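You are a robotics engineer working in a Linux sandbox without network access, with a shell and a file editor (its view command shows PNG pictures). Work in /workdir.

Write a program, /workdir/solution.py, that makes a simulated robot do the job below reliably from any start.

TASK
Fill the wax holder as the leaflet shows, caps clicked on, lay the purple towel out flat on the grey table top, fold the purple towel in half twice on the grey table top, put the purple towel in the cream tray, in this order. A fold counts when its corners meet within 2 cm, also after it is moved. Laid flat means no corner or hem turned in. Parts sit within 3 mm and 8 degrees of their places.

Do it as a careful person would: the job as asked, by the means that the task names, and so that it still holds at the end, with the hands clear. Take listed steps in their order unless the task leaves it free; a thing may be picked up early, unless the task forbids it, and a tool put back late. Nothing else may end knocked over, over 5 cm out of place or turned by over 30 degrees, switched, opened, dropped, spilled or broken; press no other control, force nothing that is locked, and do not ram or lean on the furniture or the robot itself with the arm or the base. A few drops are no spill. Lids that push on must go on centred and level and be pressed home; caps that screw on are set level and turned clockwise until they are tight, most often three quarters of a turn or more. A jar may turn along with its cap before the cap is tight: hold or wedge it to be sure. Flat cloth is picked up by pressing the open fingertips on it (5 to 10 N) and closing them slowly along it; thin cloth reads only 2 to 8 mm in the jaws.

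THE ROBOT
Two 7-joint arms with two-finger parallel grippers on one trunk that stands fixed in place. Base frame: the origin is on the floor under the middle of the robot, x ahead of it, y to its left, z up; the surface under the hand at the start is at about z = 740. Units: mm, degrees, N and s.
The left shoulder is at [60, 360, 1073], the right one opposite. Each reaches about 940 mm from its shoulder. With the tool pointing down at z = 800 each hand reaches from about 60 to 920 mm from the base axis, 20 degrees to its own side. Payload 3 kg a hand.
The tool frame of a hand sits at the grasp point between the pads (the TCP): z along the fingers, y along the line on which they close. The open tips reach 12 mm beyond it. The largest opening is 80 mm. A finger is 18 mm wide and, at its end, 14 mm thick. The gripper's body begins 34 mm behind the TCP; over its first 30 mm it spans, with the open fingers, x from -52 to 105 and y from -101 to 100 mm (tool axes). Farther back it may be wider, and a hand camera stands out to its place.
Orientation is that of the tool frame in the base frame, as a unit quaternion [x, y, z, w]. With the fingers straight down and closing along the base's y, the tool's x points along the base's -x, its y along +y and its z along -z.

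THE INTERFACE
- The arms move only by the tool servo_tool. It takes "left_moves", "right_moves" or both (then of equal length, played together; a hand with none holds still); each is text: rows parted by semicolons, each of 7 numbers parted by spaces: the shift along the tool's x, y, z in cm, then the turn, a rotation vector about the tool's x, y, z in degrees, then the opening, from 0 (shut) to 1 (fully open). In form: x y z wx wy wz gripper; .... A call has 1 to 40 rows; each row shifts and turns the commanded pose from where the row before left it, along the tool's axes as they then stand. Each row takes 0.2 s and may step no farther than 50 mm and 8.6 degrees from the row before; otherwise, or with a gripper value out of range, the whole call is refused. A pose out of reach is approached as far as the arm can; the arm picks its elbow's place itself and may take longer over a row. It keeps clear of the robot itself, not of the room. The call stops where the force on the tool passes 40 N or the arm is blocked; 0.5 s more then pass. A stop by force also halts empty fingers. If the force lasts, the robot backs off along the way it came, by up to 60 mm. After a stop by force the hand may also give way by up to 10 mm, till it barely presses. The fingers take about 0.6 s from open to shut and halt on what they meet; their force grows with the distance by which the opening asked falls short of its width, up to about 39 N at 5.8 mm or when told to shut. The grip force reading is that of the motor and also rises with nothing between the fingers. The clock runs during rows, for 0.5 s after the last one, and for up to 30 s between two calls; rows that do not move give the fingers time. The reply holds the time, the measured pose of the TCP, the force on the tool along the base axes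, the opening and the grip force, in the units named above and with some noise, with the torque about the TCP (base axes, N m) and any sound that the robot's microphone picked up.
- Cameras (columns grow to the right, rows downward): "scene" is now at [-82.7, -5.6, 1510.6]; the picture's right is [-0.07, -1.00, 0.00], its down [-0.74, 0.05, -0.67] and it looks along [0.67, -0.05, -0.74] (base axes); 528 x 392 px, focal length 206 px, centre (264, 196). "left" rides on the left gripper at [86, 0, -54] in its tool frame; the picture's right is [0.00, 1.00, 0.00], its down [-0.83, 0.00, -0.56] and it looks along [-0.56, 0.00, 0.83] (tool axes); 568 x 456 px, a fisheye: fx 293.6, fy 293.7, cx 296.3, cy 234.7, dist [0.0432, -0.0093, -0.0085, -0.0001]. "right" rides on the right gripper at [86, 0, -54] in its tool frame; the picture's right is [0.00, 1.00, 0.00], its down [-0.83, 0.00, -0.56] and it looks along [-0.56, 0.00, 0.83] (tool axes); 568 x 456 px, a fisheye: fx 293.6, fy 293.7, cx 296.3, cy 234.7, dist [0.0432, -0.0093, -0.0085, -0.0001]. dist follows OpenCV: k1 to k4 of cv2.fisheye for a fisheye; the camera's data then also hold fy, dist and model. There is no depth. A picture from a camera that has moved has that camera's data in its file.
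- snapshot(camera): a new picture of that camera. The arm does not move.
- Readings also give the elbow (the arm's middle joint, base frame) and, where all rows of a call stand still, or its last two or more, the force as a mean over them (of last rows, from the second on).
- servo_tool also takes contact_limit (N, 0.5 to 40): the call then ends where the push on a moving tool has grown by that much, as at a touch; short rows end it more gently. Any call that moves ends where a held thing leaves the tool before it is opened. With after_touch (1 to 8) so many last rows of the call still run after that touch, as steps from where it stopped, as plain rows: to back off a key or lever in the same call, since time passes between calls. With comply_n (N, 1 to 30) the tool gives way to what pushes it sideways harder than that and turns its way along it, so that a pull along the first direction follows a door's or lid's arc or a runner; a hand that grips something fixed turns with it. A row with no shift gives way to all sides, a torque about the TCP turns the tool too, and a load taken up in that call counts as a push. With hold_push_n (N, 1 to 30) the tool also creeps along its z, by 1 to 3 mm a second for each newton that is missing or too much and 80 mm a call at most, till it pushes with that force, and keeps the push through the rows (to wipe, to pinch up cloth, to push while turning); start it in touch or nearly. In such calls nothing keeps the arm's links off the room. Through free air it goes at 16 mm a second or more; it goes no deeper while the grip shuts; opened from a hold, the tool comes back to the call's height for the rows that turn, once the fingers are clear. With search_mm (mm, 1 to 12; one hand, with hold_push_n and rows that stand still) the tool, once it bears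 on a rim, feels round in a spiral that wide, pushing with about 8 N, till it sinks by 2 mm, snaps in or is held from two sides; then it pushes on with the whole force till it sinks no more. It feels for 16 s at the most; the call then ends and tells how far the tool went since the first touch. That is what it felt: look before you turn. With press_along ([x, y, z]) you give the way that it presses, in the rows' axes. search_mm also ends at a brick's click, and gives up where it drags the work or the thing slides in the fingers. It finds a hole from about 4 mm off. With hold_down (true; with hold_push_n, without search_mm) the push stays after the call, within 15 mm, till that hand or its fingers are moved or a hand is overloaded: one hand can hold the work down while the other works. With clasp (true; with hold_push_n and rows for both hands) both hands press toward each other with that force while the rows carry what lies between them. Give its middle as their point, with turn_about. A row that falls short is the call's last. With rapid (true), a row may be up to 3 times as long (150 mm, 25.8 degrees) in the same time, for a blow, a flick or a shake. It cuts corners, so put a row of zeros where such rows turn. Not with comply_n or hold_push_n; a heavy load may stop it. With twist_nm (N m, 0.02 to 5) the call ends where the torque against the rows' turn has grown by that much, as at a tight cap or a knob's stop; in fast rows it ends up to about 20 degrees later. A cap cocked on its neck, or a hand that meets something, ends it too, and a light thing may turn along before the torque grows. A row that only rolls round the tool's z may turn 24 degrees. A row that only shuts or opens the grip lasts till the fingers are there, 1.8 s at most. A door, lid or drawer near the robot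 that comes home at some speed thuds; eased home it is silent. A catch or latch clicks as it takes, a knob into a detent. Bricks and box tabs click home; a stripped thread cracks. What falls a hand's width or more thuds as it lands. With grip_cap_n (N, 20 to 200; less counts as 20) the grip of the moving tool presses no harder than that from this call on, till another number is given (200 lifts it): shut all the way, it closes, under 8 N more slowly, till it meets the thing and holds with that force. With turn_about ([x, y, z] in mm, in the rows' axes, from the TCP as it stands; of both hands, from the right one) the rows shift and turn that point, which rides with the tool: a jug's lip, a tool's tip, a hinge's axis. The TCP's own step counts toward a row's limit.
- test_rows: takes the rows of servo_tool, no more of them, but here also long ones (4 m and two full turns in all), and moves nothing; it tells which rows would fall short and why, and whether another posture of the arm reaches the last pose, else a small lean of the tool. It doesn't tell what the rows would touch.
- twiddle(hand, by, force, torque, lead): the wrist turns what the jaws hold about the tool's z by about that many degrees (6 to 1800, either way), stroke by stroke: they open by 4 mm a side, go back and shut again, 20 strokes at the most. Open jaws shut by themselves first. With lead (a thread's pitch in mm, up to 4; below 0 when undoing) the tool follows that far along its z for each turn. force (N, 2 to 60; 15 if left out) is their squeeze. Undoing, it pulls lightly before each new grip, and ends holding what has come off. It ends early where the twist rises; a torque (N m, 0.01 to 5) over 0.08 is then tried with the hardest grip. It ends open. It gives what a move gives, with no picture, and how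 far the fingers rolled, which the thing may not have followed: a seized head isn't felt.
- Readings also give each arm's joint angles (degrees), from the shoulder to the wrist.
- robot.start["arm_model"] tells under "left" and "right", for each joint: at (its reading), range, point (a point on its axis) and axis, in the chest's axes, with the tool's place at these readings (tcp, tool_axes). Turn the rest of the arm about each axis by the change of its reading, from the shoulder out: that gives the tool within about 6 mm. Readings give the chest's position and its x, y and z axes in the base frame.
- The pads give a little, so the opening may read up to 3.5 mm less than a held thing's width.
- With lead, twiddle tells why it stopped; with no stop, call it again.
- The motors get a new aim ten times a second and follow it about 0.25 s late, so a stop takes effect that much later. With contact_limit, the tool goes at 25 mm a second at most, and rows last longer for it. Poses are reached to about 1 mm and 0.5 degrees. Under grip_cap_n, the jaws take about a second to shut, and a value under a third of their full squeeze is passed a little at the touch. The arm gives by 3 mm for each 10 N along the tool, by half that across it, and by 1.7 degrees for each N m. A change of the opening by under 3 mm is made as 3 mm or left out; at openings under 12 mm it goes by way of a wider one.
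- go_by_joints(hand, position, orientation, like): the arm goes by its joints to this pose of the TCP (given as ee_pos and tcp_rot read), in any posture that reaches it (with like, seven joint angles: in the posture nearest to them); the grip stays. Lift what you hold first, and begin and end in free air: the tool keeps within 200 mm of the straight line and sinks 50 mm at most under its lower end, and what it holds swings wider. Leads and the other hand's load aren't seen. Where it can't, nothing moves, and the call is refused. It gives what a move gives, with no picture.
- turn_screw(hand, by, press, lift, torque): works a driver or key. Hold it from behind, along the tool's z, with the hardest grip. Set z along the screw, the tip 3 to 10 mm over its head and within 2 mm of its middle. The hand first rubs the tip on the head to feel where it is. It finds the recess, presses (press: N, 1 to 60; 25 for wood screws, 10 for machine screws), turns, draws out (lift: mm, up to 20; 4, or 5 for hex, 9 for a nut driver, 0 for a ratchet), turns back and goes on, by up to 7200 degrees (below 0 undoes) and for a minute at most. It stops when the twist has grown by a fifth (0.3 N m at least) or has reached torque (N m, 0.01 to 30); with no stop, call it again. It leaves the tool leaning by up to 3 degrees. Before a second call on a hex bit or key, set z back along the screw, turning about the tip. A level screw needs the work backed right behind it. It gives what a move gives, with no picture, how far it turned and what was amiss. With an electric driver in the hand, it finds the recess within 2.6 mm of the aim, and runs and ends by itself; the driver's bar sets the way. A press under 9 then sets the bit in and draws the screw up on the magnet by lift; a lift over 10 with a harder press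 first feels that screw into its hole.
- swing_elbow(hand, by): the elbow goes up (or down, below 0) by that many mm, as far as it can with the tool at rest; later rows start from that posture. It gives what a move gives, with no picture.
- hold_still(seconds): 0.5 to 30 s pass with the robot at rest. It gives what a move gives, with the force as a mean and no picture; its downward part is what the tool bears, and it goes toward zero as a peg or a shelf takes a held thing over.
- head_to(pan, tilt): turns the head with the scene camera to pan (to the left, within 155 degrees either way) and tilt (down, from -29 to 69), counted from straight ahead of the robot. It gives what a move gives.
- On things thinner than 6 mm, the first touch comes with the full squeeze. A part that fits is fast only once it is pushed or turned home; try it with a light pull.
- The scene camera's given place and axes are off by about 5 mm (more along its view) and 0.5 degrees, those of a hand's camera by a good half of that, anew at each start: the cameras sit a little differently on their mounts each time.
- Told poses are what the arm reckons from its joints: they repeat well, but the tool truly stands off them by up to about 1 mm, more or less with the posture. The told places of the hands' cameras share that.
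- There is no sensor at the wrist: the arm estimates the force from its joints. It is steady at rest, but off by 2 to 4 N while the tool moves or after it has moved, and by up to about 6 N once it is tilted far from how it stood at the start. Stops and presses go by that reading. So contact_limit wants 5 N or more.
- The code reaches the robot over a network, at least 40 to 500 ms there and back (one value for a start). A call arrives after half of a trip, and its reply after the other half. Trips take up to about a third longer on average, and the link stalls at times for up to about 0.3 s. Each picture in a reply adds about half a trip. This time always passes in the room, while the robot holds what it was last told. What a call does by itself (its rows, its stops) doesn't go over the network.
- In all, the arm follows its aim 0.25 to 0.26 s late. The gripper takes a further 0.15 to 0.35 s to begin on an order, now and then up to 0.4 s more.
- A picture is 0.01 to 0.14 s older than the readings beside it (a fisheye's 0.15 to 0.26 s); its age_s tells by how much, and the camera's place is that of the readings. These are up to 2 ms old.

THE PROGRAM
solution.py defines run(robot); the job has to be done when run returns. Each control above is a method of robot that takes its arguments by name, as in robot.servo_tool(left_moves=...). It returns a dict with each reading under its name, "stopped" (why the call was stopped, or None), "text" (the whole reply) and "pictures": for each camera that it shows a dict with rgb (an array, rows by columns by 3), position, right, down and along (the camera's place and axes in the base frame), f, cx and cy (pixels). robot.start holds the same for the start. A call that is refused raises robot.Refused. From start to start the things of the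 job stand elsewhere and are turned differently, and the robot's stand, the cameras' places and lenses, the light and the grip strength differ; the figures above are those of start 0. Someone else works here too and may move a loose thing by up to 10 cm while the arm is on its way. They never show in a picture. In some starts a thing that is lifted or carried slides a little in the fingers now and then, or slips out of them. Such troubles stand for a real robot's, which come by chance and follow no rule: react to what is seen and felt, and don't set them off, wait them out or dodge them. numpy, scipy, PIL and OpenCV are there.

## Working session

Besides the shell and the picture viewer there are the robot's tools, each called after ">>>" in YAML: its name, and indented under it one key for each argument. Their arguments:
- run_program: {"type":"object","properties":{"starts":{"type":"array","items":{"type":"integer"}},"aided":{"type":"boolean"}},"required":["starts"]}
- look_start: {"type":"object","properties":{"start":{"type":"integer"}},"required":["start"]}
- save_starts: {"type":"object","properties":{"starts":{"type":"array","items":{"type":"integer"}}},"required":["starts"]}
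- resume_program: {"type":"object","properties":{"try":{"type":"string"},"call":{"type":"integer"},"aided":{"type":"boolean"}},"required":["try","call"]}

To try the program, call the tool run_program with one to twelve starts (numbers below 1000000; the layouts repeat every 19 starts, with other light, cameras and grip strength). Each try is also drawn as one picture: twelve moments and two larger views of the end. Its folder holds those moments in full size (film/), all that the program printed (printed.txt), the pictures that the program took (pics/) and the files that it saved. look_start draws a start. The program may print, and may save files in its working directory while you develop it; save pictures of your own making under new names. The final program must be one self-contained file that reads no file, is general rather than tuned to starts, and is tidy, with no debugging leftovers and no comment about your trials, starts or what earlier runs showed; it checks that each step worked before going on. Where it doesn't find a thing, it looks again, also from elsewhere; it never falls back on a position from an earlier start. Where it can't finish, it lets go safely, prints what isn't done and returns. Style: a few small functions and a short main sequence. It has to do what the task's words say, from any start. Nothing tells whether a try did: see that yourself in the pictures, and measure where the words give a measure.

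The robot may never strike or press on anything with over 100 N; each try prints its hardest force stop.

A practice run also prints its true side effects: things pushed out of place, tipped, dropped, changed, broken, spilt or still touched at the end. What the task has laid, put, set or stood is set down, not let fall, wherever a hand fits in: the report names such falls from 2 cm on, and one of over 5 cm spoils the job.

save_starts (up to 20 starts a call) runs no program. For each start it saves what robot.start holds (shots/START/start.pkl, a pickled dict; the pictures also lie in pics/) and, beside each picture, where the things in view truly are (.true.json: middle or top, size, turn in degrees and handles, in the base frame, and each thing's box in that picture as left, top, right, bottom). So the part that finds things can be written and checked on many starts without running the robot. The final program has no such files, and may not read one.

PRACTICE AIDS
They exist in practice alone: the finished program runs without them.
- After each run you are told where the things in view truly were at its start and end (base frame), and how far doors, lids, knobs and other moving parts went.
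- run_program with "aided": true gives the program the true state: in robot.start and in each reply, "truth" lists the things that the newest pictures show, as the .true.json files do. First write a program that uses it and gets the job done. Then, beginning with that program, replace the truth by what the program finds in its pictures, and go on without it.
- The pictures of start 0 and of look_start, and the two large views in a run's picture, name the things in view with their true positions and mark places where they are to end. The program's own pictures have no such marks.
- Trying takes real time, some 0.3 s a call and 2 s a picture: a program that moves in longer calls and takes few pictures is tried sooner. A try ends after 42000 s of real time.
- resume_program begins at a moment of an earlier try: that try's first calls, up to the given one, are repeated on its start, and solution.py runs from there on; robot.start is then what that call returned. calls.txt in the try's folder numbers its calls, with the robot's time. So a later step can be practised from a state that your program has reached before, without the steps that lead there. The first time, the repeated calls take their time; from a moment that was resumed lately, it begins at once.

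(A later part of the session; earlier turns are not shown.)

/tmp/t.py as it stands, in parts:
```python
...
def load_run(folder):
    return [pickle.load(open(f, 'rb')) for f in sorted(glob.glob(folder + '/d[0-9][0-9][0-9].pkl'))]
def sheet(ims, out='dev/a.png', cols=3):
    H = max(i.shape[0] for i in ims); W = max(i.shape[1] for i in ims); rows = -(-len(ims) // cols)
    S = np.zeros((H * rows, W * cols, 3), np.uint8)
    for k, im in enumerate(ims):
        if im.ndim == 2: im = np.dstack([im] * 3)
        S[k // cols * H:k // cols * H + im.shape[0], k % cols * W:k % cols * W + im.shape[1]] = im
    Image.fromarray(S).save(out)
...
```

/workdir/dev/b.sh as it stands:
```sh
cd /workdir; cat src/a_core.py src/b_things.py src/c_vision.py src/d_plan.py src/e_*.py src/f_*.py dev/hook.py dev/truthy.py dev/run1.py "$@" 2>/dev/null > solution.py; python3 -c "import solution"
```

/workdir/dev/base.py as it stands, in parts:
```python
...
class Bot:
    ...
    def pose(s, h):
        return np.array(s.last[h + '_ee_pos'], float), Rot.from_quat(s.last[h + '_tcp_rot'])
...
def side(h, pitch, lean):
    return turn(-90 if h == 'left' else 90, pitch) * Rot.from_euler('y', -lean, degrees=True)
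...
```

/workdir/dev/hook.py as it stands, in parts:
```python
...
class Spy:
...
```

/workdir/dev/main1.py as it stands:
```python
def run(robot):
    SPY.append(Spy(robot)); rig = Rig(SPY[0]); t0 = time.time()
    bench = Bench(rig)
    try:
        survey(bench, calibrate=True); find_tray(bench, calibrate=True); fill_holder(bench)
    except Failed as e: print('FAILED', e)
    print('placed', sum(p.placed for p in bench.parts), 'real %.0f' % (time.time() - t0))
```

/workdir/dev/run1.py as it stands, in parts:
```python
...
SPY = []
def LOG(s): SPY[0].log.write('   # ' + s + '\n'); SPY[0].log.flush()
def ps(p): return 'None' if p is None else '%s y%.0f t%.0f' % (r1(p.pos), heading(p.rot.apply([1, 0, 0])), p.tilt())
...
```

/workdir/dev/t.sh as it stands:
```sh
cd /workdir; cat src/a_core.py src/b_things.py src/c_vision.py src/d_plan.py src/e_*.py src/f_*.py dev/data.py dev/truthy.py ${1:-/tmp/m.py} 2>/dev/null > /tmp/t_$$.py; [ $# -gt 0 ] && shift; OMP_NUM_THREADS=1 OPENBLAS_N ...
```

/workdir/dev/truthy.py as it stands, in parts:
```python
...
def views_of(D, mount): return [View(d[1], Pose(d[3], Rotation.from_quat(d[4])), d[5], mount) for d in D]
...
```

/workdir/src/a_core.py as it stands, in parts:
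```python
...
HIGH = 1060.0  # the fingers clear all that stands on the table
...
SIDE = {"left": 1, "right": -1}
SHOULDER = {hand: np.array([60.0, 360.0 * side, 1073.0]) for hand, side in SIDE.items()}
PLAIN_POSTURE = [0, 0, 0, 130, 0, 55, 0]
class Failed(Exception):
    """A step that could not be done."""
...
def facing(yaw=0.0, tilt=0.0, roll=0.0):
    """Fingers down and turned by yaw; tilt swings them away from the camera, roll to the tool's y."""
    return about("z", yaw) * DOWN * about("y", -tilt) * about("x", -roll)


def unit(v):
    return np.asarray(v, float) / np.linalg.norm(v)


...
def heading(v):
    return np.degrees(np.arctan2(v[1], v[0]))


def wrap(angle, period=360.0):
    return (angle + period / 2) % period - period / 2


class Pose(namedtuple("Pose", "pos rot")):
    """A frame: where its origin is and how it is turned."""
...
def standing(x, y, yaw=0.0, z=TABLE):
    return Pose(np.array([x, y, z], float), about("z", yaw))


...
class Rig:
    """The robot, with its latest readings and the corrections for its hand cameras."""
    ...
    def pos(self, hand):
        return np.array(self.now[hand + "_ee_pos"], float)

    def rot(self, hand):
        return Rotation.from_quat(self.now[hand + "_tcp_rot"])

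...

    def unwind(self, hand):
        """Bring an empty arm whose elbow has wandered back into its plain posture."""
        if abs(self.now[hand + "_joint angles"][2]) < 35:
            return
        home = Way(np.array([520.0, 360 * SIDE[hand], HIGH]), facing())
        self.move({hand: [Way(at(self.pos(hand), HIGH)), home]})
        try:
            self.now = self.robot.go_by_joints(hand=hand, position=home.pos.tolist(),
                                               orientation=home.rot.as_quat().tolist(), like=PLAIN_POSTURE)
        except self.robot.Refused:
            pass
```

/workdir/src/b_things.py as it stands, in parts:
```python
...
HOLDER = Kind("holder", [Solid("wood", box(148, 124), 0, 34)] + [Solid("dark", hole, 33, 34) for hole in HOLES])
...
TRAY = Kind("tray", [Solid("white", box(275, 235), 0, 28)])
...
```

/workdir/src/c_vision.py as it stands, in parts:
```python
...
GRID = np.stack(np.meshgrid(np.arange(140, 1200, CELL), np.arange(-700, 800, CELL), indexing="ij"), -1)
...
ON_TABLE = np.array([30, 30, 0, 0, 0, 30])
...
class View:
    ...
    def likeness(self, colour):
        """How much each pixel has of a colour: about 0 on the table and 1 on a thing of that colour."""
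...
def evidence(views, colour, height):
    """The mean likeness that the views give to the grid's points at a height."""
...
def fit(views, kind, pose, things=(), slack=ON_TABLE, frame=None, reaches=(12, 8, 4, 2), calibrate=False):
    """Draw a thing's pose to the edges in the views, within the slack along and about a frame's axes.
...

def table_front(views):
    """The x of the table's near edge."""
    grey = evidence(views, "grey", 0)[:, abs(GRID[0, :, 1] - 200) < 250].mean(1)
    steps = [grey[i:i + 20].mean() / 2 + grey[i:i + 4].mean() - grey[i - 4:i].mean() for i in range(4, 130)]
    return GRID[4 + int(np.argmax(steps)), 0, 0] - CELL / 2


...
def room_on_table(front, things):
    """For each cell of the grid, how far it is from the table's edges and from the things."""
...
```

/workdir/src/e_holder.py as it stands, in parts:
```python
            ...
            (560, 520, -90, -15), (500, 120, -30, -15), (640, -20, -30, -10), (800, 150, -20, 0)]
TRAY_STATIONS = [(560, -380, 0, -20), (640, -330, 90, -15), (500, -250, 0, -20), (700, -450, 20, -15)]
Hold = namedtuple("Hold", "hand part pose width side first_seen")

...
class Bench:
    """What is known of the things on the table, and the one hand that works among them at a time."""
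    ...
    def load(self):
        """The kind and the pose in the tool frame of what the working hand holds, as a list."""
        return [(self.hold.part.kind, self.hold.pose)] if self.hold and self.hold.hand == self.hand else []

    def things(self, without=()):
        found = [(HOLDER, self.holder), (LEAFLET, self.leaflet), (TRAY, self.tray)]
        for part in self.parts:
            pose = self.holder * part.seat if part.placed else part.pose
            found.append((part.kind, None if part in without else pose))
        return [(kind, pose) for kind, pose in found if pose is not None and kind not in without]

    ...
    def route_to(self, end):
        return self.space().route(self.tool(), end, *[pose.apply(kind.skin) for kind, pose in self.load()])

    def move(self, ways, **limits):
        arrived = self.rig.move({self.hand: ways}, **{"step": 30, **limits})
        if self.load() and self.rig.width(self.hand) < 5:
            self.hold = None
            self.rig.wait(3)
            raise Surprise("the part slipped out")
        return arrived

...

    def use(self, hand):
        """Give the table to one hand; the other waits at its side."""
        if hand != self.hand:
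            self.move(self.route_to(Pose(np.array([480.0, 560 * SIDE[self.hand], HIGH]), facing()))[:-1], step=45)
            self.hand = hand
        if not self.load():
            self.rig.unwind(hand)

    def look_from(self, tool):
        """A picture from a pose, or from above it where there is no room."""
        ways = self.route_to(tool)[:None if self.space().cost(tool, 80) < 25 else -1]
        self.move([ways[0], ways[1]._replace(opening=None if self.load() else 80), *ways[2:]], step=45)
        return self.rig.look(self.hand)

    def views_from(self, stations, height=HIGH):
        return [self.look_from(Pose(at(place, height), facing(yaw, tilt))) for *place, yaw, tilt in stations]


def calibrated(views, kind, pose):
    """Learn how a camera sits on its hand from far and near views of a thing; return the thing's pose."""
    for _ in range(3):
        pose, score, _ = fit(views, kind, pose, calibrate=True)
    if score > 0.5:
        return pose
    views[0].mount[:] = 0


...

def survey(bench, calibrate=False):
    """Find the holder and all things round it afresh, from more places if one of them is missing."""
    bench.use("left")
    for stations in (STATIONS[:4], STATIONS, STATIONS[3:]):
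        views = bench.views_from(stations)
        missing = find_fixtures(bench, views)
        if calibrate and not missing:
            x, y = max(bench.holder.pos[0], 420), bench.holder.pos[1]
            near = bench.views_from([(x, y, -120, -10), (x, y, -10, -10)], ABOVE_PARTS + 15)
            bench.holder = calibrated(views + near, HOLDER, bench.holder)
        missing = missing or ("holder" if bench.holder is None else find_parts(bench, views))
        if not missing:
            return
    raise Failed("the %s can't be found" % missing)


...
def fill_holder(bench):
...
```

```bash
cd /workdir && python3 - <<'EOF'
p='src/a_core.py'; s=open(p).read()
a=s.index('    def unwind(self, hand):')
s=s[:a]+'''    def wound(self, hand):
        """Whether the elbow has wandered far from its plain posture."""
        return abs(self.now[hand + "_joint angles"][2]) > 30

    def unwind(self, hand):
        try:
            self.now = self.robot.go_by_joints(hand=hand, position=self.pos(hand).tolist(), like=PLAIN_POSTURE,
                                               orientation=self.rot(hand).as_quat().tolist())
        except self.robot.Refused:
            pass
'''
open(p,'w').write(s)
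p='src/e_holder.py'; s=open(p).read()
a=s.index('    def use(self, hand):'); b=s.index('    def look_from(self')
s=s[:a]+'''    def park(self):
        self.move(self.route_to(Pose(np.array([480.0, 520 * SIDE[self.hand], HIGH]), facing()))[:-1], step=45)
        if not self.load():
            self.rig.unwind(self.hand)

    def use(self, hand):
        """Give the table to one hand; the other waits at its side."""
        if hand != self.hand:
            self.park()
            self.hand = hand
        if self.rig.wound(hand) and not self.load():
            self.park()

'''+s[b:]
a=s.index('def calibrated('); b=s.index('def survey(')
s=s[:a]+'''def calibrated(views, holder, things=(), slack=ON_TABLE):
    """Learn how a camera sits on its hand from its views of the holder; return the holder's pose."""
    for _ in range(3):
        holder, score, _ = fit(views, HOLDER, holder, things, slack, calibrate=True)
    if score > 0.5:
        return holder
    views[0].mount[:] = 0


def calibrate_right(bench):
    for height in (950, 1000, HIGH):
        bench.use("right")
        out = (bench.holder.pos - SHOULDER["right"]) * [1, 1, 0]
        short = max(150, np.linalg.norm(out) - 700)
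        x, y, _ = bench.holder.pos - short * unit(out)
        tilt = heading([height - 720, short + 86]) - 48
        views = bench.views_from([(x, y, heading(out) + turn, tilt) for turn in (-55, 0, 55)], height)
        if calibrated(views, bench.holder, bench.things([HOLDER]), np.zeros(6)):
            return
        survey(bench)
    raise Failed("the right hand's camera does not show the holder")


def find_tray(bench):
    """Find the tray by its light floor."""
    bench.use("right")
    for stations in (TRAY_STATIONS[:2], TRAY_STATIONS):
        light = evidence(bench.views_from(stations), "white", 4) > 0.5
        outline = largest_patch(light & (room_on_table(bench.front, bench.things([TRAY])) > 4), GRID)
        (x, y), sides, yaw = cv2.minAreaRect(outline.astype(np.float32))
        if np.allclose(sorted(sides), [215, 255], atol=25):
            bench.tray = standing(x, y, wrap(yaw + 90 * (sides[0] < sides[1]), 180))
            return
    raise Failed("the tray can't be found")


'''+s[b:]
s=s.replace("calibrated(views + near, HOLDER, bench.holder)","calibrated(views + near, bench.holder)")
open(p,'w').write(s)
p='src/c_vision.py'; s=open(p).read()
s=s.replace('''def table_front(views):''','''def largest_patch(mask, grid):
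    """The outline of the largest patch in a mask, as points of the mask's grid."""
    opened = cv2.morphologyEx(mask.astype(np.uint8), cv2.MORPH_OPEN, np.ones((3, 3)))
    outlines = cv2.findContours(opened, cv2.RETR_EXTERNAL, cv2.CHAIN_APPROX_NONE)[0]
    cells = max(outlines, key=cv2.contourArea, default=np.zeros((1, 1, 2), int))[:, 0]
    return grid[cells[:, 1], cells[:, 0]]


def table_front(views):''')
open(p,'w').write(s)
open('dev/main1.py','w').write('''def run(robot):
    SPY.append(Spy(robot)); rig = Rig(SPY[0]); t0 = time.time()
    bench = Bench(rig)
    try:
        survey(bench, calibrate=True); calibrate_right(bench); find_tray(bench); LOG('tray ' + ps(bench.tray)); fill_holder(bench)
    except Failed as e: print('FAILED', e)
    print('placed', sum(p.placed for p in bench.parts), 'real %.0f' % (time.time() - t0))
    if bench.hold: return
    bench.use('right'); LOG('TOWEL VIEWS')
    x, y = bench.cloth[:, :2].mean(0)
    bench.views_from([(x + 60, y, 0, -25), (x, y + 40, 90, -20), (x + 120, y + 100, 60, -25), (x + 20, y - 20, -60, -20)], 960)
    bench.park()
    pickle.dump((bench.front, bench.holder, bench.leaflet, bench.tray, rig.mount), open('state.pkl', 'wb')) if 0 else None
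    tp = lambda p: None if p is None else (p.pos, p.rot.as_quat())
    pickle.dump((bench.front, tp(bench.holder), tp(bench.leaflet), tp(bench.tray), rig.mount, SPY[0].n), open('state.pkl', 'wb'))
''')
EOF
cat > /tmp/m.py <<'EOF'
for r, front in (('116', 185), ('120', 285), ('131', 285)):
    D = [d for d in load_run('runs/035_start' + r) if d[0] == 'right']
    V = views_of(D[:2], np.zeros(6))
    light = evidence(V, 'white', 4) > 0.5
    o = largest_patch(light & (room_on_table(front, []) > 4), GRID)
    print(cv2.minAreaRect(o.astype(np.float32)))
EOF
sh dev/t.sh; sh dev/b.sh dev/main1.py
```

```text
((376.0, -374.0), (188.0, 224.0), 90.0)
((476.0, -288.0), (224.0, 256.0), 90.0)
((467.99993896484375, -288.0), (255.99996948242188, 223.99996948242188), -0.0)
```

```bash
cd /workdir && cat > /tmp/m.py <<'EOF'
ims = []
for r, front in (('116', 185), ('120', 285), ('131', 285)):
    D = [d for d in load_run('runs/035_start' + r) if d[0] == 'right']
    V = views_of(D[:2], np.zeros(6))
    e = evidence(V, 'white', 4)[:150, :200]
    ims.append(cv2.resize((e[::-1, ::-1] * 180).clip(0, 255).astype(np.uint8), (400, 300)))
    if r == '116': ims0 = [cv2.resize(d[1]['rgb'][::-1, ::-1], (400, 300)) for d in D[:2]] + [cv2.resize((V[0].likeness('white')[::-1, ::-1] * 180).clip(0, 255).astype(np.uint8), (400, 300))]
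sheet(ims + ims0)
EOF
sh dev/t.sh
```

```text
(no output)
```

View /workdir/dev/a.png

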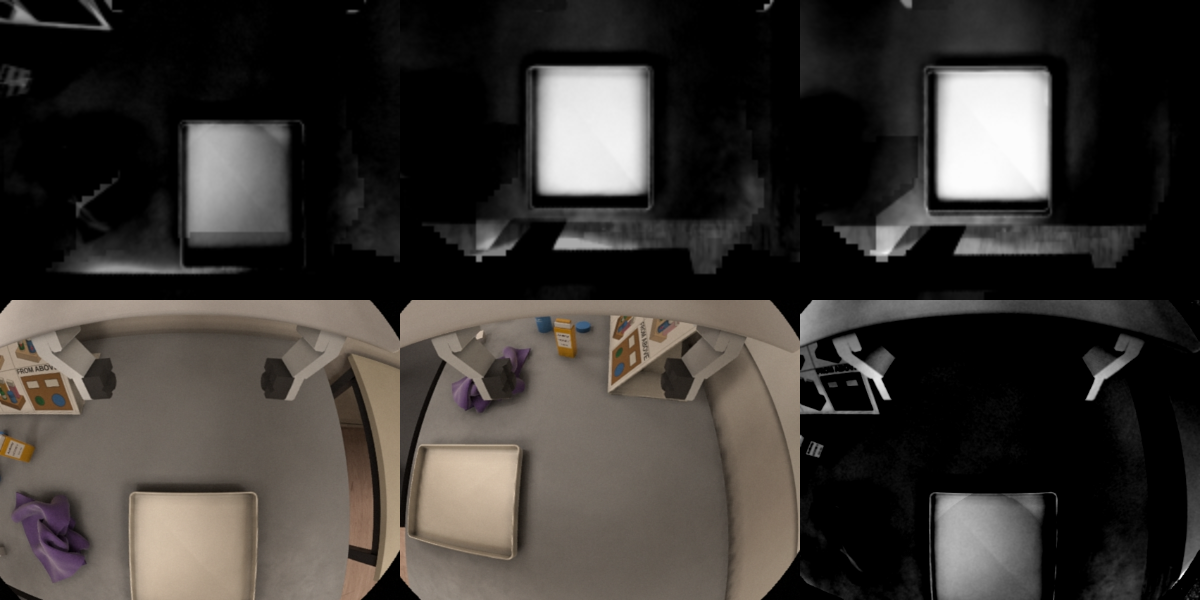

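```bash
cd /workdir && python3 - <<'EOF'
p='src/e_holder.py'; s=open(p).read()
s=s.replace('''TRAY_STATIONS = [(560, -380, 0, -20), (640, -330, 90, -15), (500, -250, 0, -20), (700, -450, 20, -15)]
''','')
a=s.index('def find_tray('); b=s.index('def survey(')
s=s[:a]+'''def find_tray(bench):
    """Find the tray by its light floor."""
    bench.use("right")
    x, views = max(bench.front + 230, 440), []
    for y in (-380, -260, -500):
        views += bench.views_from([(x, y, 0, -25), (x - 40, y + 50, 90, -25)])
        light = evidence(views, "white", 4) * (room_on_table(bench.front, bench.things([TRAY])) > 24)
        outline = largest_patch(light > 0.35 * ndimage.uniform_filter(light, 25).max(), GRID)
        middle, sides, yaw = cv2.minAreaRect(outline.astype(np.float32))
        if np.allclose(sorted(sides), [215, 255], atol=28):
            bench.tray = standing(*middle, wrap(yaw + 90 * (sides[0] < sides[1]), 180))
            return
    raise Failed("the tray can't be found")


'''+s[b:]
open(p,'w').write(s)
EOF
sh dev/b.sh dev/main1.py
```

```text
(no output)
```

>>> run_program:
  starts: [133,134,136,137,139,140,141,143,145,147]
  aided: true

```text
start 133: the program ran to its end; ended at 533 s after 295 calls; force stops 0; side effects: wx rose cap on the floor; picture: runs/036_start133/film.png
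truly, at the start (base frame, mm): wooden holder middle [481.0, 319.0, 757.0], turned -90.0 degrees; yellow wax cartridge middle [759.0, 122.0, 800.0], turned 152.0 degrees; pink wax cartridge middle [592.0, 348.0, 800.0], turned -95.0 degrees; green oil bottle middle [751.0, 357.0, 788.0], turned -103.0 degrees; blue talc shaker middle [667.0, 192.0, 780.0], turned 85.0 degrees; cartridge cap middle [614.0, 282.0, 753.0], turned -4.0 degrees; cartridge cap middle [600.0, 142.0, 753.0], turned -19.0 degrees; talc cap middle [625.0, 460.0, 748.0], turned -159.0 degrees; purple towel middle [575.0, -109.0, 766.0], its own corners [[517.0, -181.0, 743.0], [609.0, -105.0, 742.0], [653.0, 21.0, 756.0], [438.0, -98.0, 744.0]], 27% lying open; grey table top top [760.0, -50.0, 740.0], turned -90.0 degrees; cream tray inside top [565.0, -385.0, 744.0], turned -90.0 degrees; cream tray middle [565.0, -385.0, 754.0], turned -90.0 degrees
truly, at the end (base frame, mm): wooden holder middle [481.0, 319.0, 757.0], turned -90.0 degrees; yellow wax cartridge middle [514.0, 354.0, 806.0], turned 90.0 degrees; pink wax cartridge middle [513.0, 284.0, 806.0], turned -90.0 degrees; green oil bottle middle [456.0, 354.0, 794.0], turned -74.0 degrees; blue talc shaker middle [457.0, 283.0, 786.0], turned -169.0 degrees; cartridge cap middle [614.0, 282.0, 753.0], turned -4.0 degrees; talc cap middle [457.0, 283.0, 825.0], turned -126.0 degrees; purple towel middle [575.0, -109.0, 766.0], its own corners [[517.0, -181.0, 743.0], [609.0, -105.0, 742.0], [653.0, 21.0, 756.0], [438.0, -98.0, 744.0]], 27% lying open; grey table top top [760.0, -50.0, 740.0], turned -90.0 degrees; cream tray inside top [565.0, -385.0, 744.0], turned -90.0 degrees; cream tray middle [565.0, -385.0, 754.0],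 turned -90.0 degrees
FAILED the cartridge cap is not in its place
placed 6 real 372

start 134: the program ran to its end; ended at 383 s after 217 calls; force stops 0; side effects: none; picture: runs/036_start134/film.png
truly, at the start (base frame, mm): wooden holder middle [591.0, 407.0, 757.0], turned 95.0 degrees; yellow wax cartridge middle [832.0, 237.0, 800.0], turned -114.0 degrees; pink wax cartridge middle [695.0, 197.0, 800.0], turned -141.0 degrees; green oil bottle middle [686.0, 539.0, 788.0], turned -173.0 degrees; blue talc shaker middle [603.0, 151.0, 780.0], turned 142.0 degrees; cartridge cap middle [750.0, 394.0, 753.0], turned 105.0 degrees; cartridge cap middle [776.0, 322.0, 753.0], turned -27.0 degrees; talc cap middle [920.0, 232.0, 748.0], turned 107.0 degrees; purple towel middle [679.0, -7.0, 767.0], its own corners [[595.0, -49.0, 743.0], [712.0, -18.0, 744.0], [817.0, 75.0, 755.0], [561.0, 55.0, 745.0]], 28% lying open; grey table top top [860.0, 0.0, 740.0], turned -90.0 degrees; cream tray inside top [665.0, -335.0, 744.0], turned -90.0 degrees; cream tray middle [665.0, -335.0, 754.0], turned -90.0 degrees
truly, at the end (base frame, mm): wooden holder middle [592.0, 408.0, 757.0], turned 95.0 degrees; yellow wax cartridge middle [564.0, 370.0, 806.0], turned -85.0 degrees; pink wax cartridge middle [558.0, 441.0, 806.0], turned -85.0 degrees; green oil bottle middle [621.0, 373.0, 794.0], turned 40.0 degrees; blue talc shaker middle [616.0, 446.0, 786.0], turned 59.0 degrees; cartridge cap middle [558.0, 441.0, 859.0], turned 94.0 degrees; cartridge cap middle [564.0, 370.0, 859.0], turned -85.0 degrees; talc cap middle [616.0, 446.0, 825.0], turned -42.0 degrees; purple towel middle [679.0, -7.0, 767.0], its own corners [[595.0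, -49.0, 743.0], [712.0, -18.0, 744.0], [817.0, 75.0, 755.0], [561.0, 55.0, 745.0]], 28% lying open; grey table top top [860.0, 0.0, 740.0], turned -90.0 degrees; cream tray inside top [665.0, -335.0, 744.0], turned -90.0 degrees; cream tray middle [665.0, -335.0, 754.0], turned -90.0 degrees
placed 7 real 289

start 136: the program ran to its end; ended at 429 s after 214 calls; force stops 0; side effects: none; picture: runs/036_start136/film.png
truly, at the start (base frame, mm): wooden holder middle [683.0, 332.0, 757.0], turned 180.0 degrees; yellow wax cartridge middle [648.0, 213.0, 800.0], turned 64.0 degrees; pink wax cartridge middle [575.0, 416.0, 800.0], turned 74.0 degrees; green oil bottle middle [639.0, 540.0, 788.0], turned -2.0 degrees; blue talc shaker middle [744.0, 202.0, 780.0], turned -41.0 degrees; cartridge cap middle [826.0, 215.0, 753.0], turned -140.0 degrees; cartridge cap middle [563.0, 169.0, 753.0], turned -81.0 degrees; talc cap middle [824.0, 387.0, 748.0], turned 146.0 degrees; purple towel middle [628.0, -24.0, 770.0], its own corners [[558.0, -80.0, 743.0], [665.0, -28.0, 744.0], [741.0, 82.0, 754.0], [500.0, 17.0, 744.0]], 27% lying open; grey table top top [810.0, 0.0, 740.0], turned -90.0 degrees; cream tray inside top [615.0, -335.0, 744.0], turned -90.0 degrees; cream tray middle [615.0, -335.0, 754.0], turned -90.0 degrees
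truly, at the end (base frame, mm): wooden holder middle [684.0, 332.0, 757.0], turned 180.0 degrees; yellow wax cartridge middle [720.0, 301.0, 806.0], turned 179.0 degrees; pink wax cartridge middle [649.0, 301.0, 806.0], turned 180.0 degrees; green oil bottle middle [719.0, 357.0, 794.0], turned -67.0 degrees; blue talc shaker middle [648.0, 359.0, 786.0], turned 110.0 degrees; cartridge cap middle [649.0, 301.0, 859.0], turned 180.0 degrees; cartridge cap middle [720.0, 301.0, 859.0], turned -1.0 degrees; talc cap middle [648.0, 359.0, 825.0], turned -110.0 degrees; purple towel middle [628.0, -24.0, 770.0], its own corners [[558.0, -80.0, 743.0], [665.0, -28.0, 744.0], [741.0, 82.0, 754.0], [500.0, 17.0, 744.0]], 27% lying open; grey table top top [810.0, 0.0, 740.0], turned -90.0 degrees; cream tray inside top [615.0, -335.0, 744.0], turned -90.0 degrees; cream tray middle [615.0, -335.0, 754.0], turned -90.0 degrees
placed 7 real 322

start 137: the program ran to its end; ended at 418 s after 245 calls; force stops 0; side effects: none; picture: runs/036_start137/film.png
truly, at the start (base frame, mm): wooden holder middle [592.0, 266.0, 757.0], turned 142.0 degrees; yellow wax cartridge middle [572.0, 105.0, 800.0], turned -87.0 degrees; pink wax cartridge middle [636.0, 99.0, 800.0], turned -173.0 degrees; green oil bottle middle [639.0, 435.0, 788.0], turned 152.0 degrees; blue talc shaker middle [881.0, 86.0, 780.0], turned -55.0 degrees; cartridge cap middle [744.0, 124.0, 753.0], turned 27.0 degrees; cartridge cap middle [737.0, 258.0, 753.0], turned -62.0 degrees; talc cap middle [808.0, 297.0, 748.0], turned 152.0 degrees; purple towel middle [643.0, -114.0, 770.0], its own corners [[589.0, -187.0, 743.0], [670.0, -99.0, 743.0], [703.0, 32.0, 756.0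], [521.0, -140.0, 743.0]], 25% lying open; grey table top top [810.0, -100.0, 740.0], turned -90.0 degrees; cream tray inside top [615.0, -435.0, 744.0], turned -90.0 degrees; cream tray middle [615.0, -435.0, 754.0], turned -90.0 degrees
truly, at the end (base frame, mm): wooden holder middle [592.0, 266.0, 757.0], turned 142.0 degrees; yellow wax cartridge middle [602.0, 219.0, 806.0], turned 142.0 degrees; pink wax cartridge middle [545.0, 263.0, 806.0], turned 142.0 degrees; green oil bottle middle [636.0, 263.0, 794.0], turned 58.0 degrees; blue talc shaker middle [582.0, 309.0, 786.0], turned 161.0 degrees; cartridge cap middle [545.0, 263.0, 859.0], turned 143.0 degrees; cartridge cap middle [602.0, 219.0, 859.0], turned -38.0 degrees; talc cap middle [582.0, 309.0, 825.0], turned 176.0 degrees; purple towel middle [643.0, -114.0, 770.0], its own corners [[589.0, -187.0, 743.0], [670.0, -99.0, 743.0], [703.0, 32.0, 756.0], [521.0, -140.0, 743.0]], 25% lying open; grey table top top [810.0, -100.0, 740.0], turned -90.0 degrees; cream tray inside top [615.0, -435.0, 744.0], turned -90.0 degrees; cream tray middle [615.0, -435.0, 754.0], turned -90.0 degrees
placed 7 real 314

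start 139: the program ran to its end; ended at 563 s after 311 calls; force stops 0; side effects: none; picture: runs/036_start139/film.png
truly, at the start (base frame, mm): wooden holder middle [366.0, 387.0, 757.0], turned -90.0 degrees; yellow wax cartridge middle [550.0, 377.0, 800.0], turned 96.0 degrees; pink wax cartridge middle [376.0, 239.0, 800.0], turned 179.0 degrees; green oil bottle middle [644.0, 166.0, 788.0], turned 165.0 degrees; blue talc shaker middle [367.0, 534.0, 780.0], turned 45.0 degrees; cartridge cap middle [543.0, 235.0, 753.0], turned -35.0 degrees; cartridge cap middle [698.0, 281.0, 753.0], turned 116.0 degrees; talc cap middle [543.0, 552.0, 748.0], turned 67.0 degrees; purple towel middle [467.0, 20.0, 770.0], its own corners [[388.0, -28.0, 743.0], [499.0, 10.0, 744.0], [585.0, 123.0, 756.0], [338.0, 65.0, 746.0]], 26% lying open; grey table top top [660.0, 50.0, 740.0], turned -90.0 degrees; cream tray inside top [465.0, -285.0, 744.0], turned -90.0 degrees; cream tray middle [465.0, -285.0, 754.0], turned -90.0 degrees
truly, at the end (base frame, mm): wooden holder middle [366.0, 388.0, 757.0], turned -90.0 degrees; yellow wax cartridge middle [398.0, 425.0, 806.0], turned 90.0 degrees; pink wax cartridge middle [399.0, 352.0, 806.0], turned 90.0 degrees; green oil bottle middle [341.0, 424.0, 794.0], turned -148.0 degrees; blue talc shaker middle [341.0, 352.0, 786.0], turned 88.0 degrees; cartridge cap middle [543.0, 235.0, 753.0], turned -35.0 degrees; cartridge cap middle [637.0, 373.0, 753.0], turned -161.0 degrees; talc cap middle [341.0, 352.0, 825.0], turned 99.0 degrees; purple towel middle [467.0, 20.0, 770.0], its own corners [[388.0, -28.0, 743.0], [499.0, 10.0, 744.0], [585.0, 123.0, 756.0], [338.0, 65.0, 746.0]],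 26% lying open; grey table top top [660.0, 50.0, 740.0], turned -90.0 degrees; cream tray inside top [465.0, -285.0, 744.0], turned -90.0 degrees; cream tray middle [465.0, -285.0, 754.0], turned -90.0 degrees
SLID oil bottle [-0.0,0.0,3.1] [0.0,0.0,0.0]
looking again: the part slipped out
FAILED the cartridge cap is not in its place
placed 6 real 393

start 140: the program ran to its end; ended at 149 s after 65 calls; force stops 0; side effects: none; picture: runs/036_start140/film.png
truly, at the start (base frame, mm): wooden holder middle [638.0, 473.0, 757.0], turned -166.0 degrees; yellow wax cartridge middle [511.0, 270.0, 800.0], turned -77.0 degrees; pink wax cartridge middle [659.0, 192.0, 800.0], turned -125.0 degrees; green oil bottle middle [852.0, 309.0, 788.0], turned -42.0 degrees; blue talc shaker middle [593.0, 312.0, 780.0], turned 118.0 degrees; cartridge cap middle [702.0, 127.0, 753.0], turned -168.0 degrees; cartridge cap middle [799.0, 241.0, 753.0], turned -105.0 degrees; talc cap middle [775.0, 166.0, 748.0], turned 130.0 degrees; purple towel middle [713.0, -76.0, 768.0], its own corners [[629.0, -115.0, 743.0], [746.0, -85.0, 743.0], [847.0, 23.0, 748.0], [601.0, -16.0, 745.0]], 27% lying open; grey table top top [860.0, -50.0, 740.0], turned -90.0 degrees; cream tray inside top [665.0, -385.0, 744.0], turned -90.0 degrees; cream tray middle [665.0, -385.0, 754.0], turned -90.0 degrees
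truly, at the end (base frame, mm): wooden holder middle [638.0, 473.0, 757.0], turned -166.0 degrees; yellow wax cartridge middle [511.0, 270.0, 800.0], turned -77.0 degrees; pink wax cartridge middle [659.0, 192.0, 800.0], turned -125.0 degrees; green oil bottle middle [852.0, 309.0, 788.0], turned -42.0 degrees; blue talc shaker middle [593.0, 312.0, 780.0], turned 118.0 degrees; cartridge cap middle [702.0, 127.0, 753.0], turned -168.0 degrees; cartridge cap middle [799.0, 241.0, 753.0], turned -105.0 degrees; talc cap middle [775.0, 166.0, 748.0], turned 130.0 degrees; purple towel middle [713.0, -76.0, 768.0], its own corners [[629.0, -115.0, 743.0], [746.0, -85.0, 743.0], [847.0, 23.0, 748.0], [601.0, -16.0, 745.0]], 27% lying open; grey table top top [860.0, -50.0, 740.0], turned -90.0 degrees; cream tray inside top [665.0, -385.0, 744.0], turned -90.0 degrees; cream tray middle [665.0, -385.0, 754.0], turned -90.0 degrees
FAILED the tray can't be found
placed 0 real 89

start 141: the program ran to its end; ended at 590 s after 317 calls; force stops 0; side effects: none; picture: runs/036_start141/film.png
truly, at the start (base frame, mm): wooden holder middle [625.0, 268.0, 757.0], turned 163.0 degrees; yellow wax cartridge middle [762.0, 199.0, 800.0], turned 17.0 degrees; pink wax cartridge middle [770.0, 124.0, 800.0], turned 64.0 degrees; green oil bottle middle [787.0, 475.0, 788.0], turned -71.0 degrees; blue talc shaker middle [633.0, 405.0, 780.0], turned 47.0 degrees; cartridge cap middle [747.0, 306.0, 753.0], turned 80.0 degrees; cartridge cap middle [918.0, 272.0, 753.0], turned 3.0 degrees; talc cap middle [586.0, 77.0, 748.0], turned 122.0 degrees; purple towel middle [681.0, -72.0, 769.0], its own corners [[637.0, -151.0, 743.0], [716.0, -71.0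, 743.0], [747.0, 61.0, 754.0], [556.0, -68.0, 744.0]], 25% lying open; grey table top top [860.0, -50.0, 740.0], turned -90.0 degrees; cream tray inside top [665.0, -385.0, 744.0], turned -90.0 degrees; cream tray middle [665.0, -385.0, 754.0], turned -90.0 degrees
truly, at the end (base frame, mm): wooden holder middle [625.0, 268.0, 757.0], turned 163.0 degrees; yellow wax cartridge middle [650.0, 227.0, 806.0], turned -17.0 degrees; pink wax cartridge middle [582.0, 248.0, 806.0], turned 163.0 degrees; green oil bottle middle [667.0, 281.0, 794.0], turned -136.0 degrees; blue talc shaker middle [600.0, 304.0, 786.0], turned 17.0 degrees; cartridge cap middle [582.0, 248.0, 859.0], turned 162.0 degrees; cartridge cap middle [650.0, 227.0, 859.0], turned 163.0 degrees; talc cap middle [600.0, 304.0, 825.0], turned 92.0 degrees; purple towel middle [681.0, -72.0, 769.0], its own corners [[637.0, -151.0, 743.0], [716.0, -71.0, 743.0], [747.0, 61.0, 754.0], [556.0, -68.0, 744.0]], 25% lying open; grey table top top [860.0, -50.0, 740.0], turned -90.0 degrees; cream tray inside top [665.0, -385.0, 744.0], turned -90.0 degrees; cream tray middle [665.0, -385.0, 754.0], turned -90.0 degrees
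SLID talc cap [0.5,0.0,3.0] [0.0,0.0,0.0]
looking again: the hand did not arrive
looking again: the hand did not arrive
placed 7 real 449

start 143: the program ran to its end; ended at 294 s after 147 calls; force stops 0; side effects: wx rose on the floor; picture: runs/036_start143/film.png
truly, at the start (base frame, mm): wooden holder middle [466.0, 228.0, 757.0], turned -91.0 degrees; yellow wax cartridge middle [664.0, 169.0, 800.0], turned 115.0 degrees; pink wax cartridge middle [787.0, -27.0, 800.0], turned 60.0 degrees; green oil bottle middle [708.0, 306.0, 788.0], turned 12.0 degrees; blue talc shaker middle [788.0, 180.0, 780.0], turned 107.0 degrees; cartridge cap middle [775.0, 341.0, 753.0], turned 7.0 degrees; cartridge cap middle [634.0, 371.0, 753.0], turned -155.0 degrees; talc cap middle [796.0, 106.0, 748.0], turned 49.0 degrees; purple towel middle [630.0, -112.0, 767.0], its own corners [[560.0, -167.0, 743.0], [664.0, -111.0, 743.0], [730.0, 3.0, 754.0], [501.0, -79.0, 743.0]], 25% lying open; grey table top top [760.0, -100.0, 740.0], turned -90.0 degrees; cream tray inside top [565.0, -435.0, 744.0], turned -90.0 degrees; cream tray middle [565.0, -435.0, 754.0], turned -90.0 degrees
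truly, at the end (base frame, mm): wooden holder middle [466.0, 228.0, 757.0], turned -91.0 degrees; yellow wax cartridge middle [498.0, 264.0, 806.0], turned 89.0 degrees; green oil bottle middle [708.0, 306.0, 788.0], turned 12.0 degrees; blue talc shaker middle [788.0, 180.0, 780.0], turned 107.0 degrees; cartridge cap middle [775.0, 341.0, 753.0], turned 7.0 degrees; cartridge cap middle [634.0, 371.0, 753.0], turned -155.0 degrees; talc cap middle [796.0, 106.0, 748.0], turned 49.0 degrees; purple towel middle [630.0, -112.0, 767.0], its own corners [[560.0, -167.0, 743.0], [664.0, -111.0, 743.0], [730.0, 3.0, 754.0], [501.0, -79.0, 743.0]], 25% lying open; grey table top top [760.0, -100.0, 740.0], turned -90.0 degrees; cream tray inside top [565.0, -435.0, 744.0], turned -90.0 degrees; cream tray middle [565.0, -435.0, 754.0], turned -90.0 degrees
FAILED the pink cartridge can't be found
placed 1 real 204

start 145: the program ran to its end; ended at 795 s after 364 calls; force stops 2, the hardest at 53 N; side effects: none; picture: runs/036_start145/film.png
truly, at the start (base frame, mm): wooden holder middle [448.0, 165.0, 757.0], turned -1.0 degrees; yellow wax cartridge middle [567.0, 313.0, 800.0], turned -175.0 degrees; pink wax cartridge middle [760.0, 365.0, 800.0], turned -33.0 degrees; green oil bottle middle [639.0, 441.0, 788.0], turned -133.0 degrees; blue talc shaker middle [692.0, 276.0, 780.0], turned -173.0 degrees; cartridge cap middle [809.0, 297.0, 753.0], turned 166.0 degrees; cartridge cap middle [625.0, 125.0, 753.0], turned -76.0 degrees; talc cap middle [446.0, 298.0, 748.0], turned 98.0 degrees; purple towel middle [500.0, -66.0, 769.0], its own corners [[436.0, -130.0, 743.0], [536.0, -70.0, 744.0], [603.0, 44.0, 754.0], [366.0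, -45.0, 743.0]], 27% lying open; grey table top top [660.0, -50.0, 740.0], turned -90.0 degrees; cream tray inside top [465.0, -385.0, 744.0], turned -90.0 degrees; waxing leaflet middle [808.0, 13.0, 873.0], turned -91.0 degrees; cream tray middle [465.0, -385.0, 754.0], turned -90.0 degrees
truly, at the end (base frame, mm): wooden holder middle [449.0, 164.0, 757.0], turned -1.0 degrees; yellow wax cartridge middle [414.0, 197.0, 806.0], turned 179.0 degrees; pink wax cartridge middle [486.0, 196.0, 806.0], turned 179.0 degrees; green oil bottle middle [413.0, 139.0, 794.0], turned 170.0 degrees; blue talc shaker middle [485.0, 137.0, 786.0], turned 89.0 degrees; cartridge cap middle [822.0, 318.0, 753.0], turned -5.0 degrees; cartridge cap middle [625.0, 125.0, 753.0], turned -76.0 degrees; talc cap middle [485.0, 137.0, 825.0], turned 131.0 degrees; purple towel middle [500.0, -66.0, 769.0], its own corners [[436.0, -130.0, 743.0], [536.0, -70.0, 744.0], [603.0, 44.0, 754.0], [366.0, -45.0, 743.0]], 27% lying open; grey table top top [660.0, -50.0, 740.0], turned -90.0 degrees; cream tray inside top [465.0, -385.0, 744.0], turned -90.0 degrees; cream tray middle [465.0, -385.0, 754.0], turned -90.0 degrees
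looking again: the hand did not arrive
looking again: the part slipped out
looking again: the cartridge cap does not sit right
FAILED the cartridge cap is not in its place
placed 6 real 534

start 147: the program ran to its end; ended at 374 s after 214 calls; force stops 0; side effects: none; picture: runs/036_start147/film.png
truly, at the start (base frame, mm): wooden holder middle [586.0, 277.0, 757.0], turned 114.0 degrees; yellow wax cartridge middle [762.0, 263.0, 800.0], turned -47.0 degrees; pink wax cartridge middle [824.0, 201.0, 800.0], turned -55.0 degrees; green oil bottle middle [738.0, 435.0, 788.0], turned -162.0 degrees; blue talc shaker middle [825.0, 86.0, 780.0], turned 164.0 degrees; cartridge cap middle [727.0, 370.0, 753.0], turned -108.0 degrees; cartridge cap middle [829.0, 363.0, 753.0], turned 154.0 degrees; talc cap middle [831.0, 450.0, 748.0], turned -161.0 degrees; purple towel middle [686.0, -42.0, 771.0], its own corners [[611.0, -94.0, 743.0], [719.0, -42.0, 744.0], [796.0, 65.0, 756.0], [555.0, -4.0, 745.0]], 26% lying open; grey table top top [810.0, 0.0, 740.0], turned -90.0 degrees; cream tray inside top [615.0, -335.0, 744.0], turned -90.0 degrees; cream tray middle [615.0, -335.0, 754.0], turned -90.0 degrees
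truly, at the end (base frame, mm): wooden holder middle [587.0, 277.0, 757.0], turned 114.0 degrees; yellow wax cartridge middle [573.0, 231.0, 806.0], turned -66.0 degrees; pink wax cartridge middle [544.0, 296.0, 806.0], turned -66.0 degrees; green oil bottle middle [625.0, 254.0, 794.0], turned 84.0 degrees; blue talc shaker middle [597.0, 320.0, 786.0], turned 52.0 degrees; cartridge cap middle [544.0, 296.0, 859.0], turned -66.0 degrees; cartridge cap middle [573.0, 231.0, 859.0], turned 114.0 degrees; talc cap middle [597.0, 320.0, 825.0], turned 122.0 degrees; purple towel middle [686.0, -42.0, 771.0], its own corners [[611.0, -94.0, 743.0], [719.0, -42.0, 744.0], [796.0, 65.0, 756.0], [555.0, -4.0, 745.0]], 26% lying open; cream tray inside top [615.0, -335.0, 744.0], turned -90.0 degrees; cream tray middle [615.0, -335.0, 754.0], turned -90.0 degrees
placed 7 real 289
```

```bash
cd /workdir && ls && wc -l src/* dev/* && ls runs | tail -20
```

```text
dev
pics
runs
shots
solution.py
src
start0
    211 src/a_core.py
    111 src/b_things.py
    240 src/c_vision.py
    125 src/d_plan.py
    404 src/e_holder.py
   1661 dev/a.png
   8396 dev/b.png
      1 dev/b.sh
    104 dev/base.py
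    112 dev/cl.py
     11 dev/data.py
     17 dev/e1.py
     34 dev/e10.py
     43 dev/e11.py
     45 dev/e12.py
      6 dev/e13.py
      3 dev/e14.py
     16 dev/e15.py
     41 dev/e16.py
    100 dev/e17.py
     21 dev/e18.py
     26 dev/e2.py
     17 dev/e3.py
     29 dev/e4.py
     30 dev/e5.py
     28 dev/e6.py
     24 dev/e7.py
     17 dev/e8.py
     29 dev/e9.py
     19 dev/geo.py
     33 dev/hook.py
     12 dev/layouts.py
     19 dev/m1.py
     13 dev/m2.py
     13 dev/m3.py
     16 dev/m4.py
     22 dev/m5.py
     15 dev/main1.py
     31 dev/p1.py
     13 dev/p2.py
     32 dev/run1.py
  10270 dev/sc0.png
   8633 dev/sc10.png
     16 dev/sheet.py
      1 dev/t.sh
     18 dev/truthy.py
     18 dev/v1.py
     27 dev/v2.py
     13 dev/v3.py
  31136 total
031_start2
032_start100
033_start100
034_start114
034_start116
034_start118
034_start120
035_start116
035_start120
035_start131
036_start133
036_start134
036_start136
036_start137
036_start139
036_start140
036_start141
036_start143
036_start145
036_start147
```

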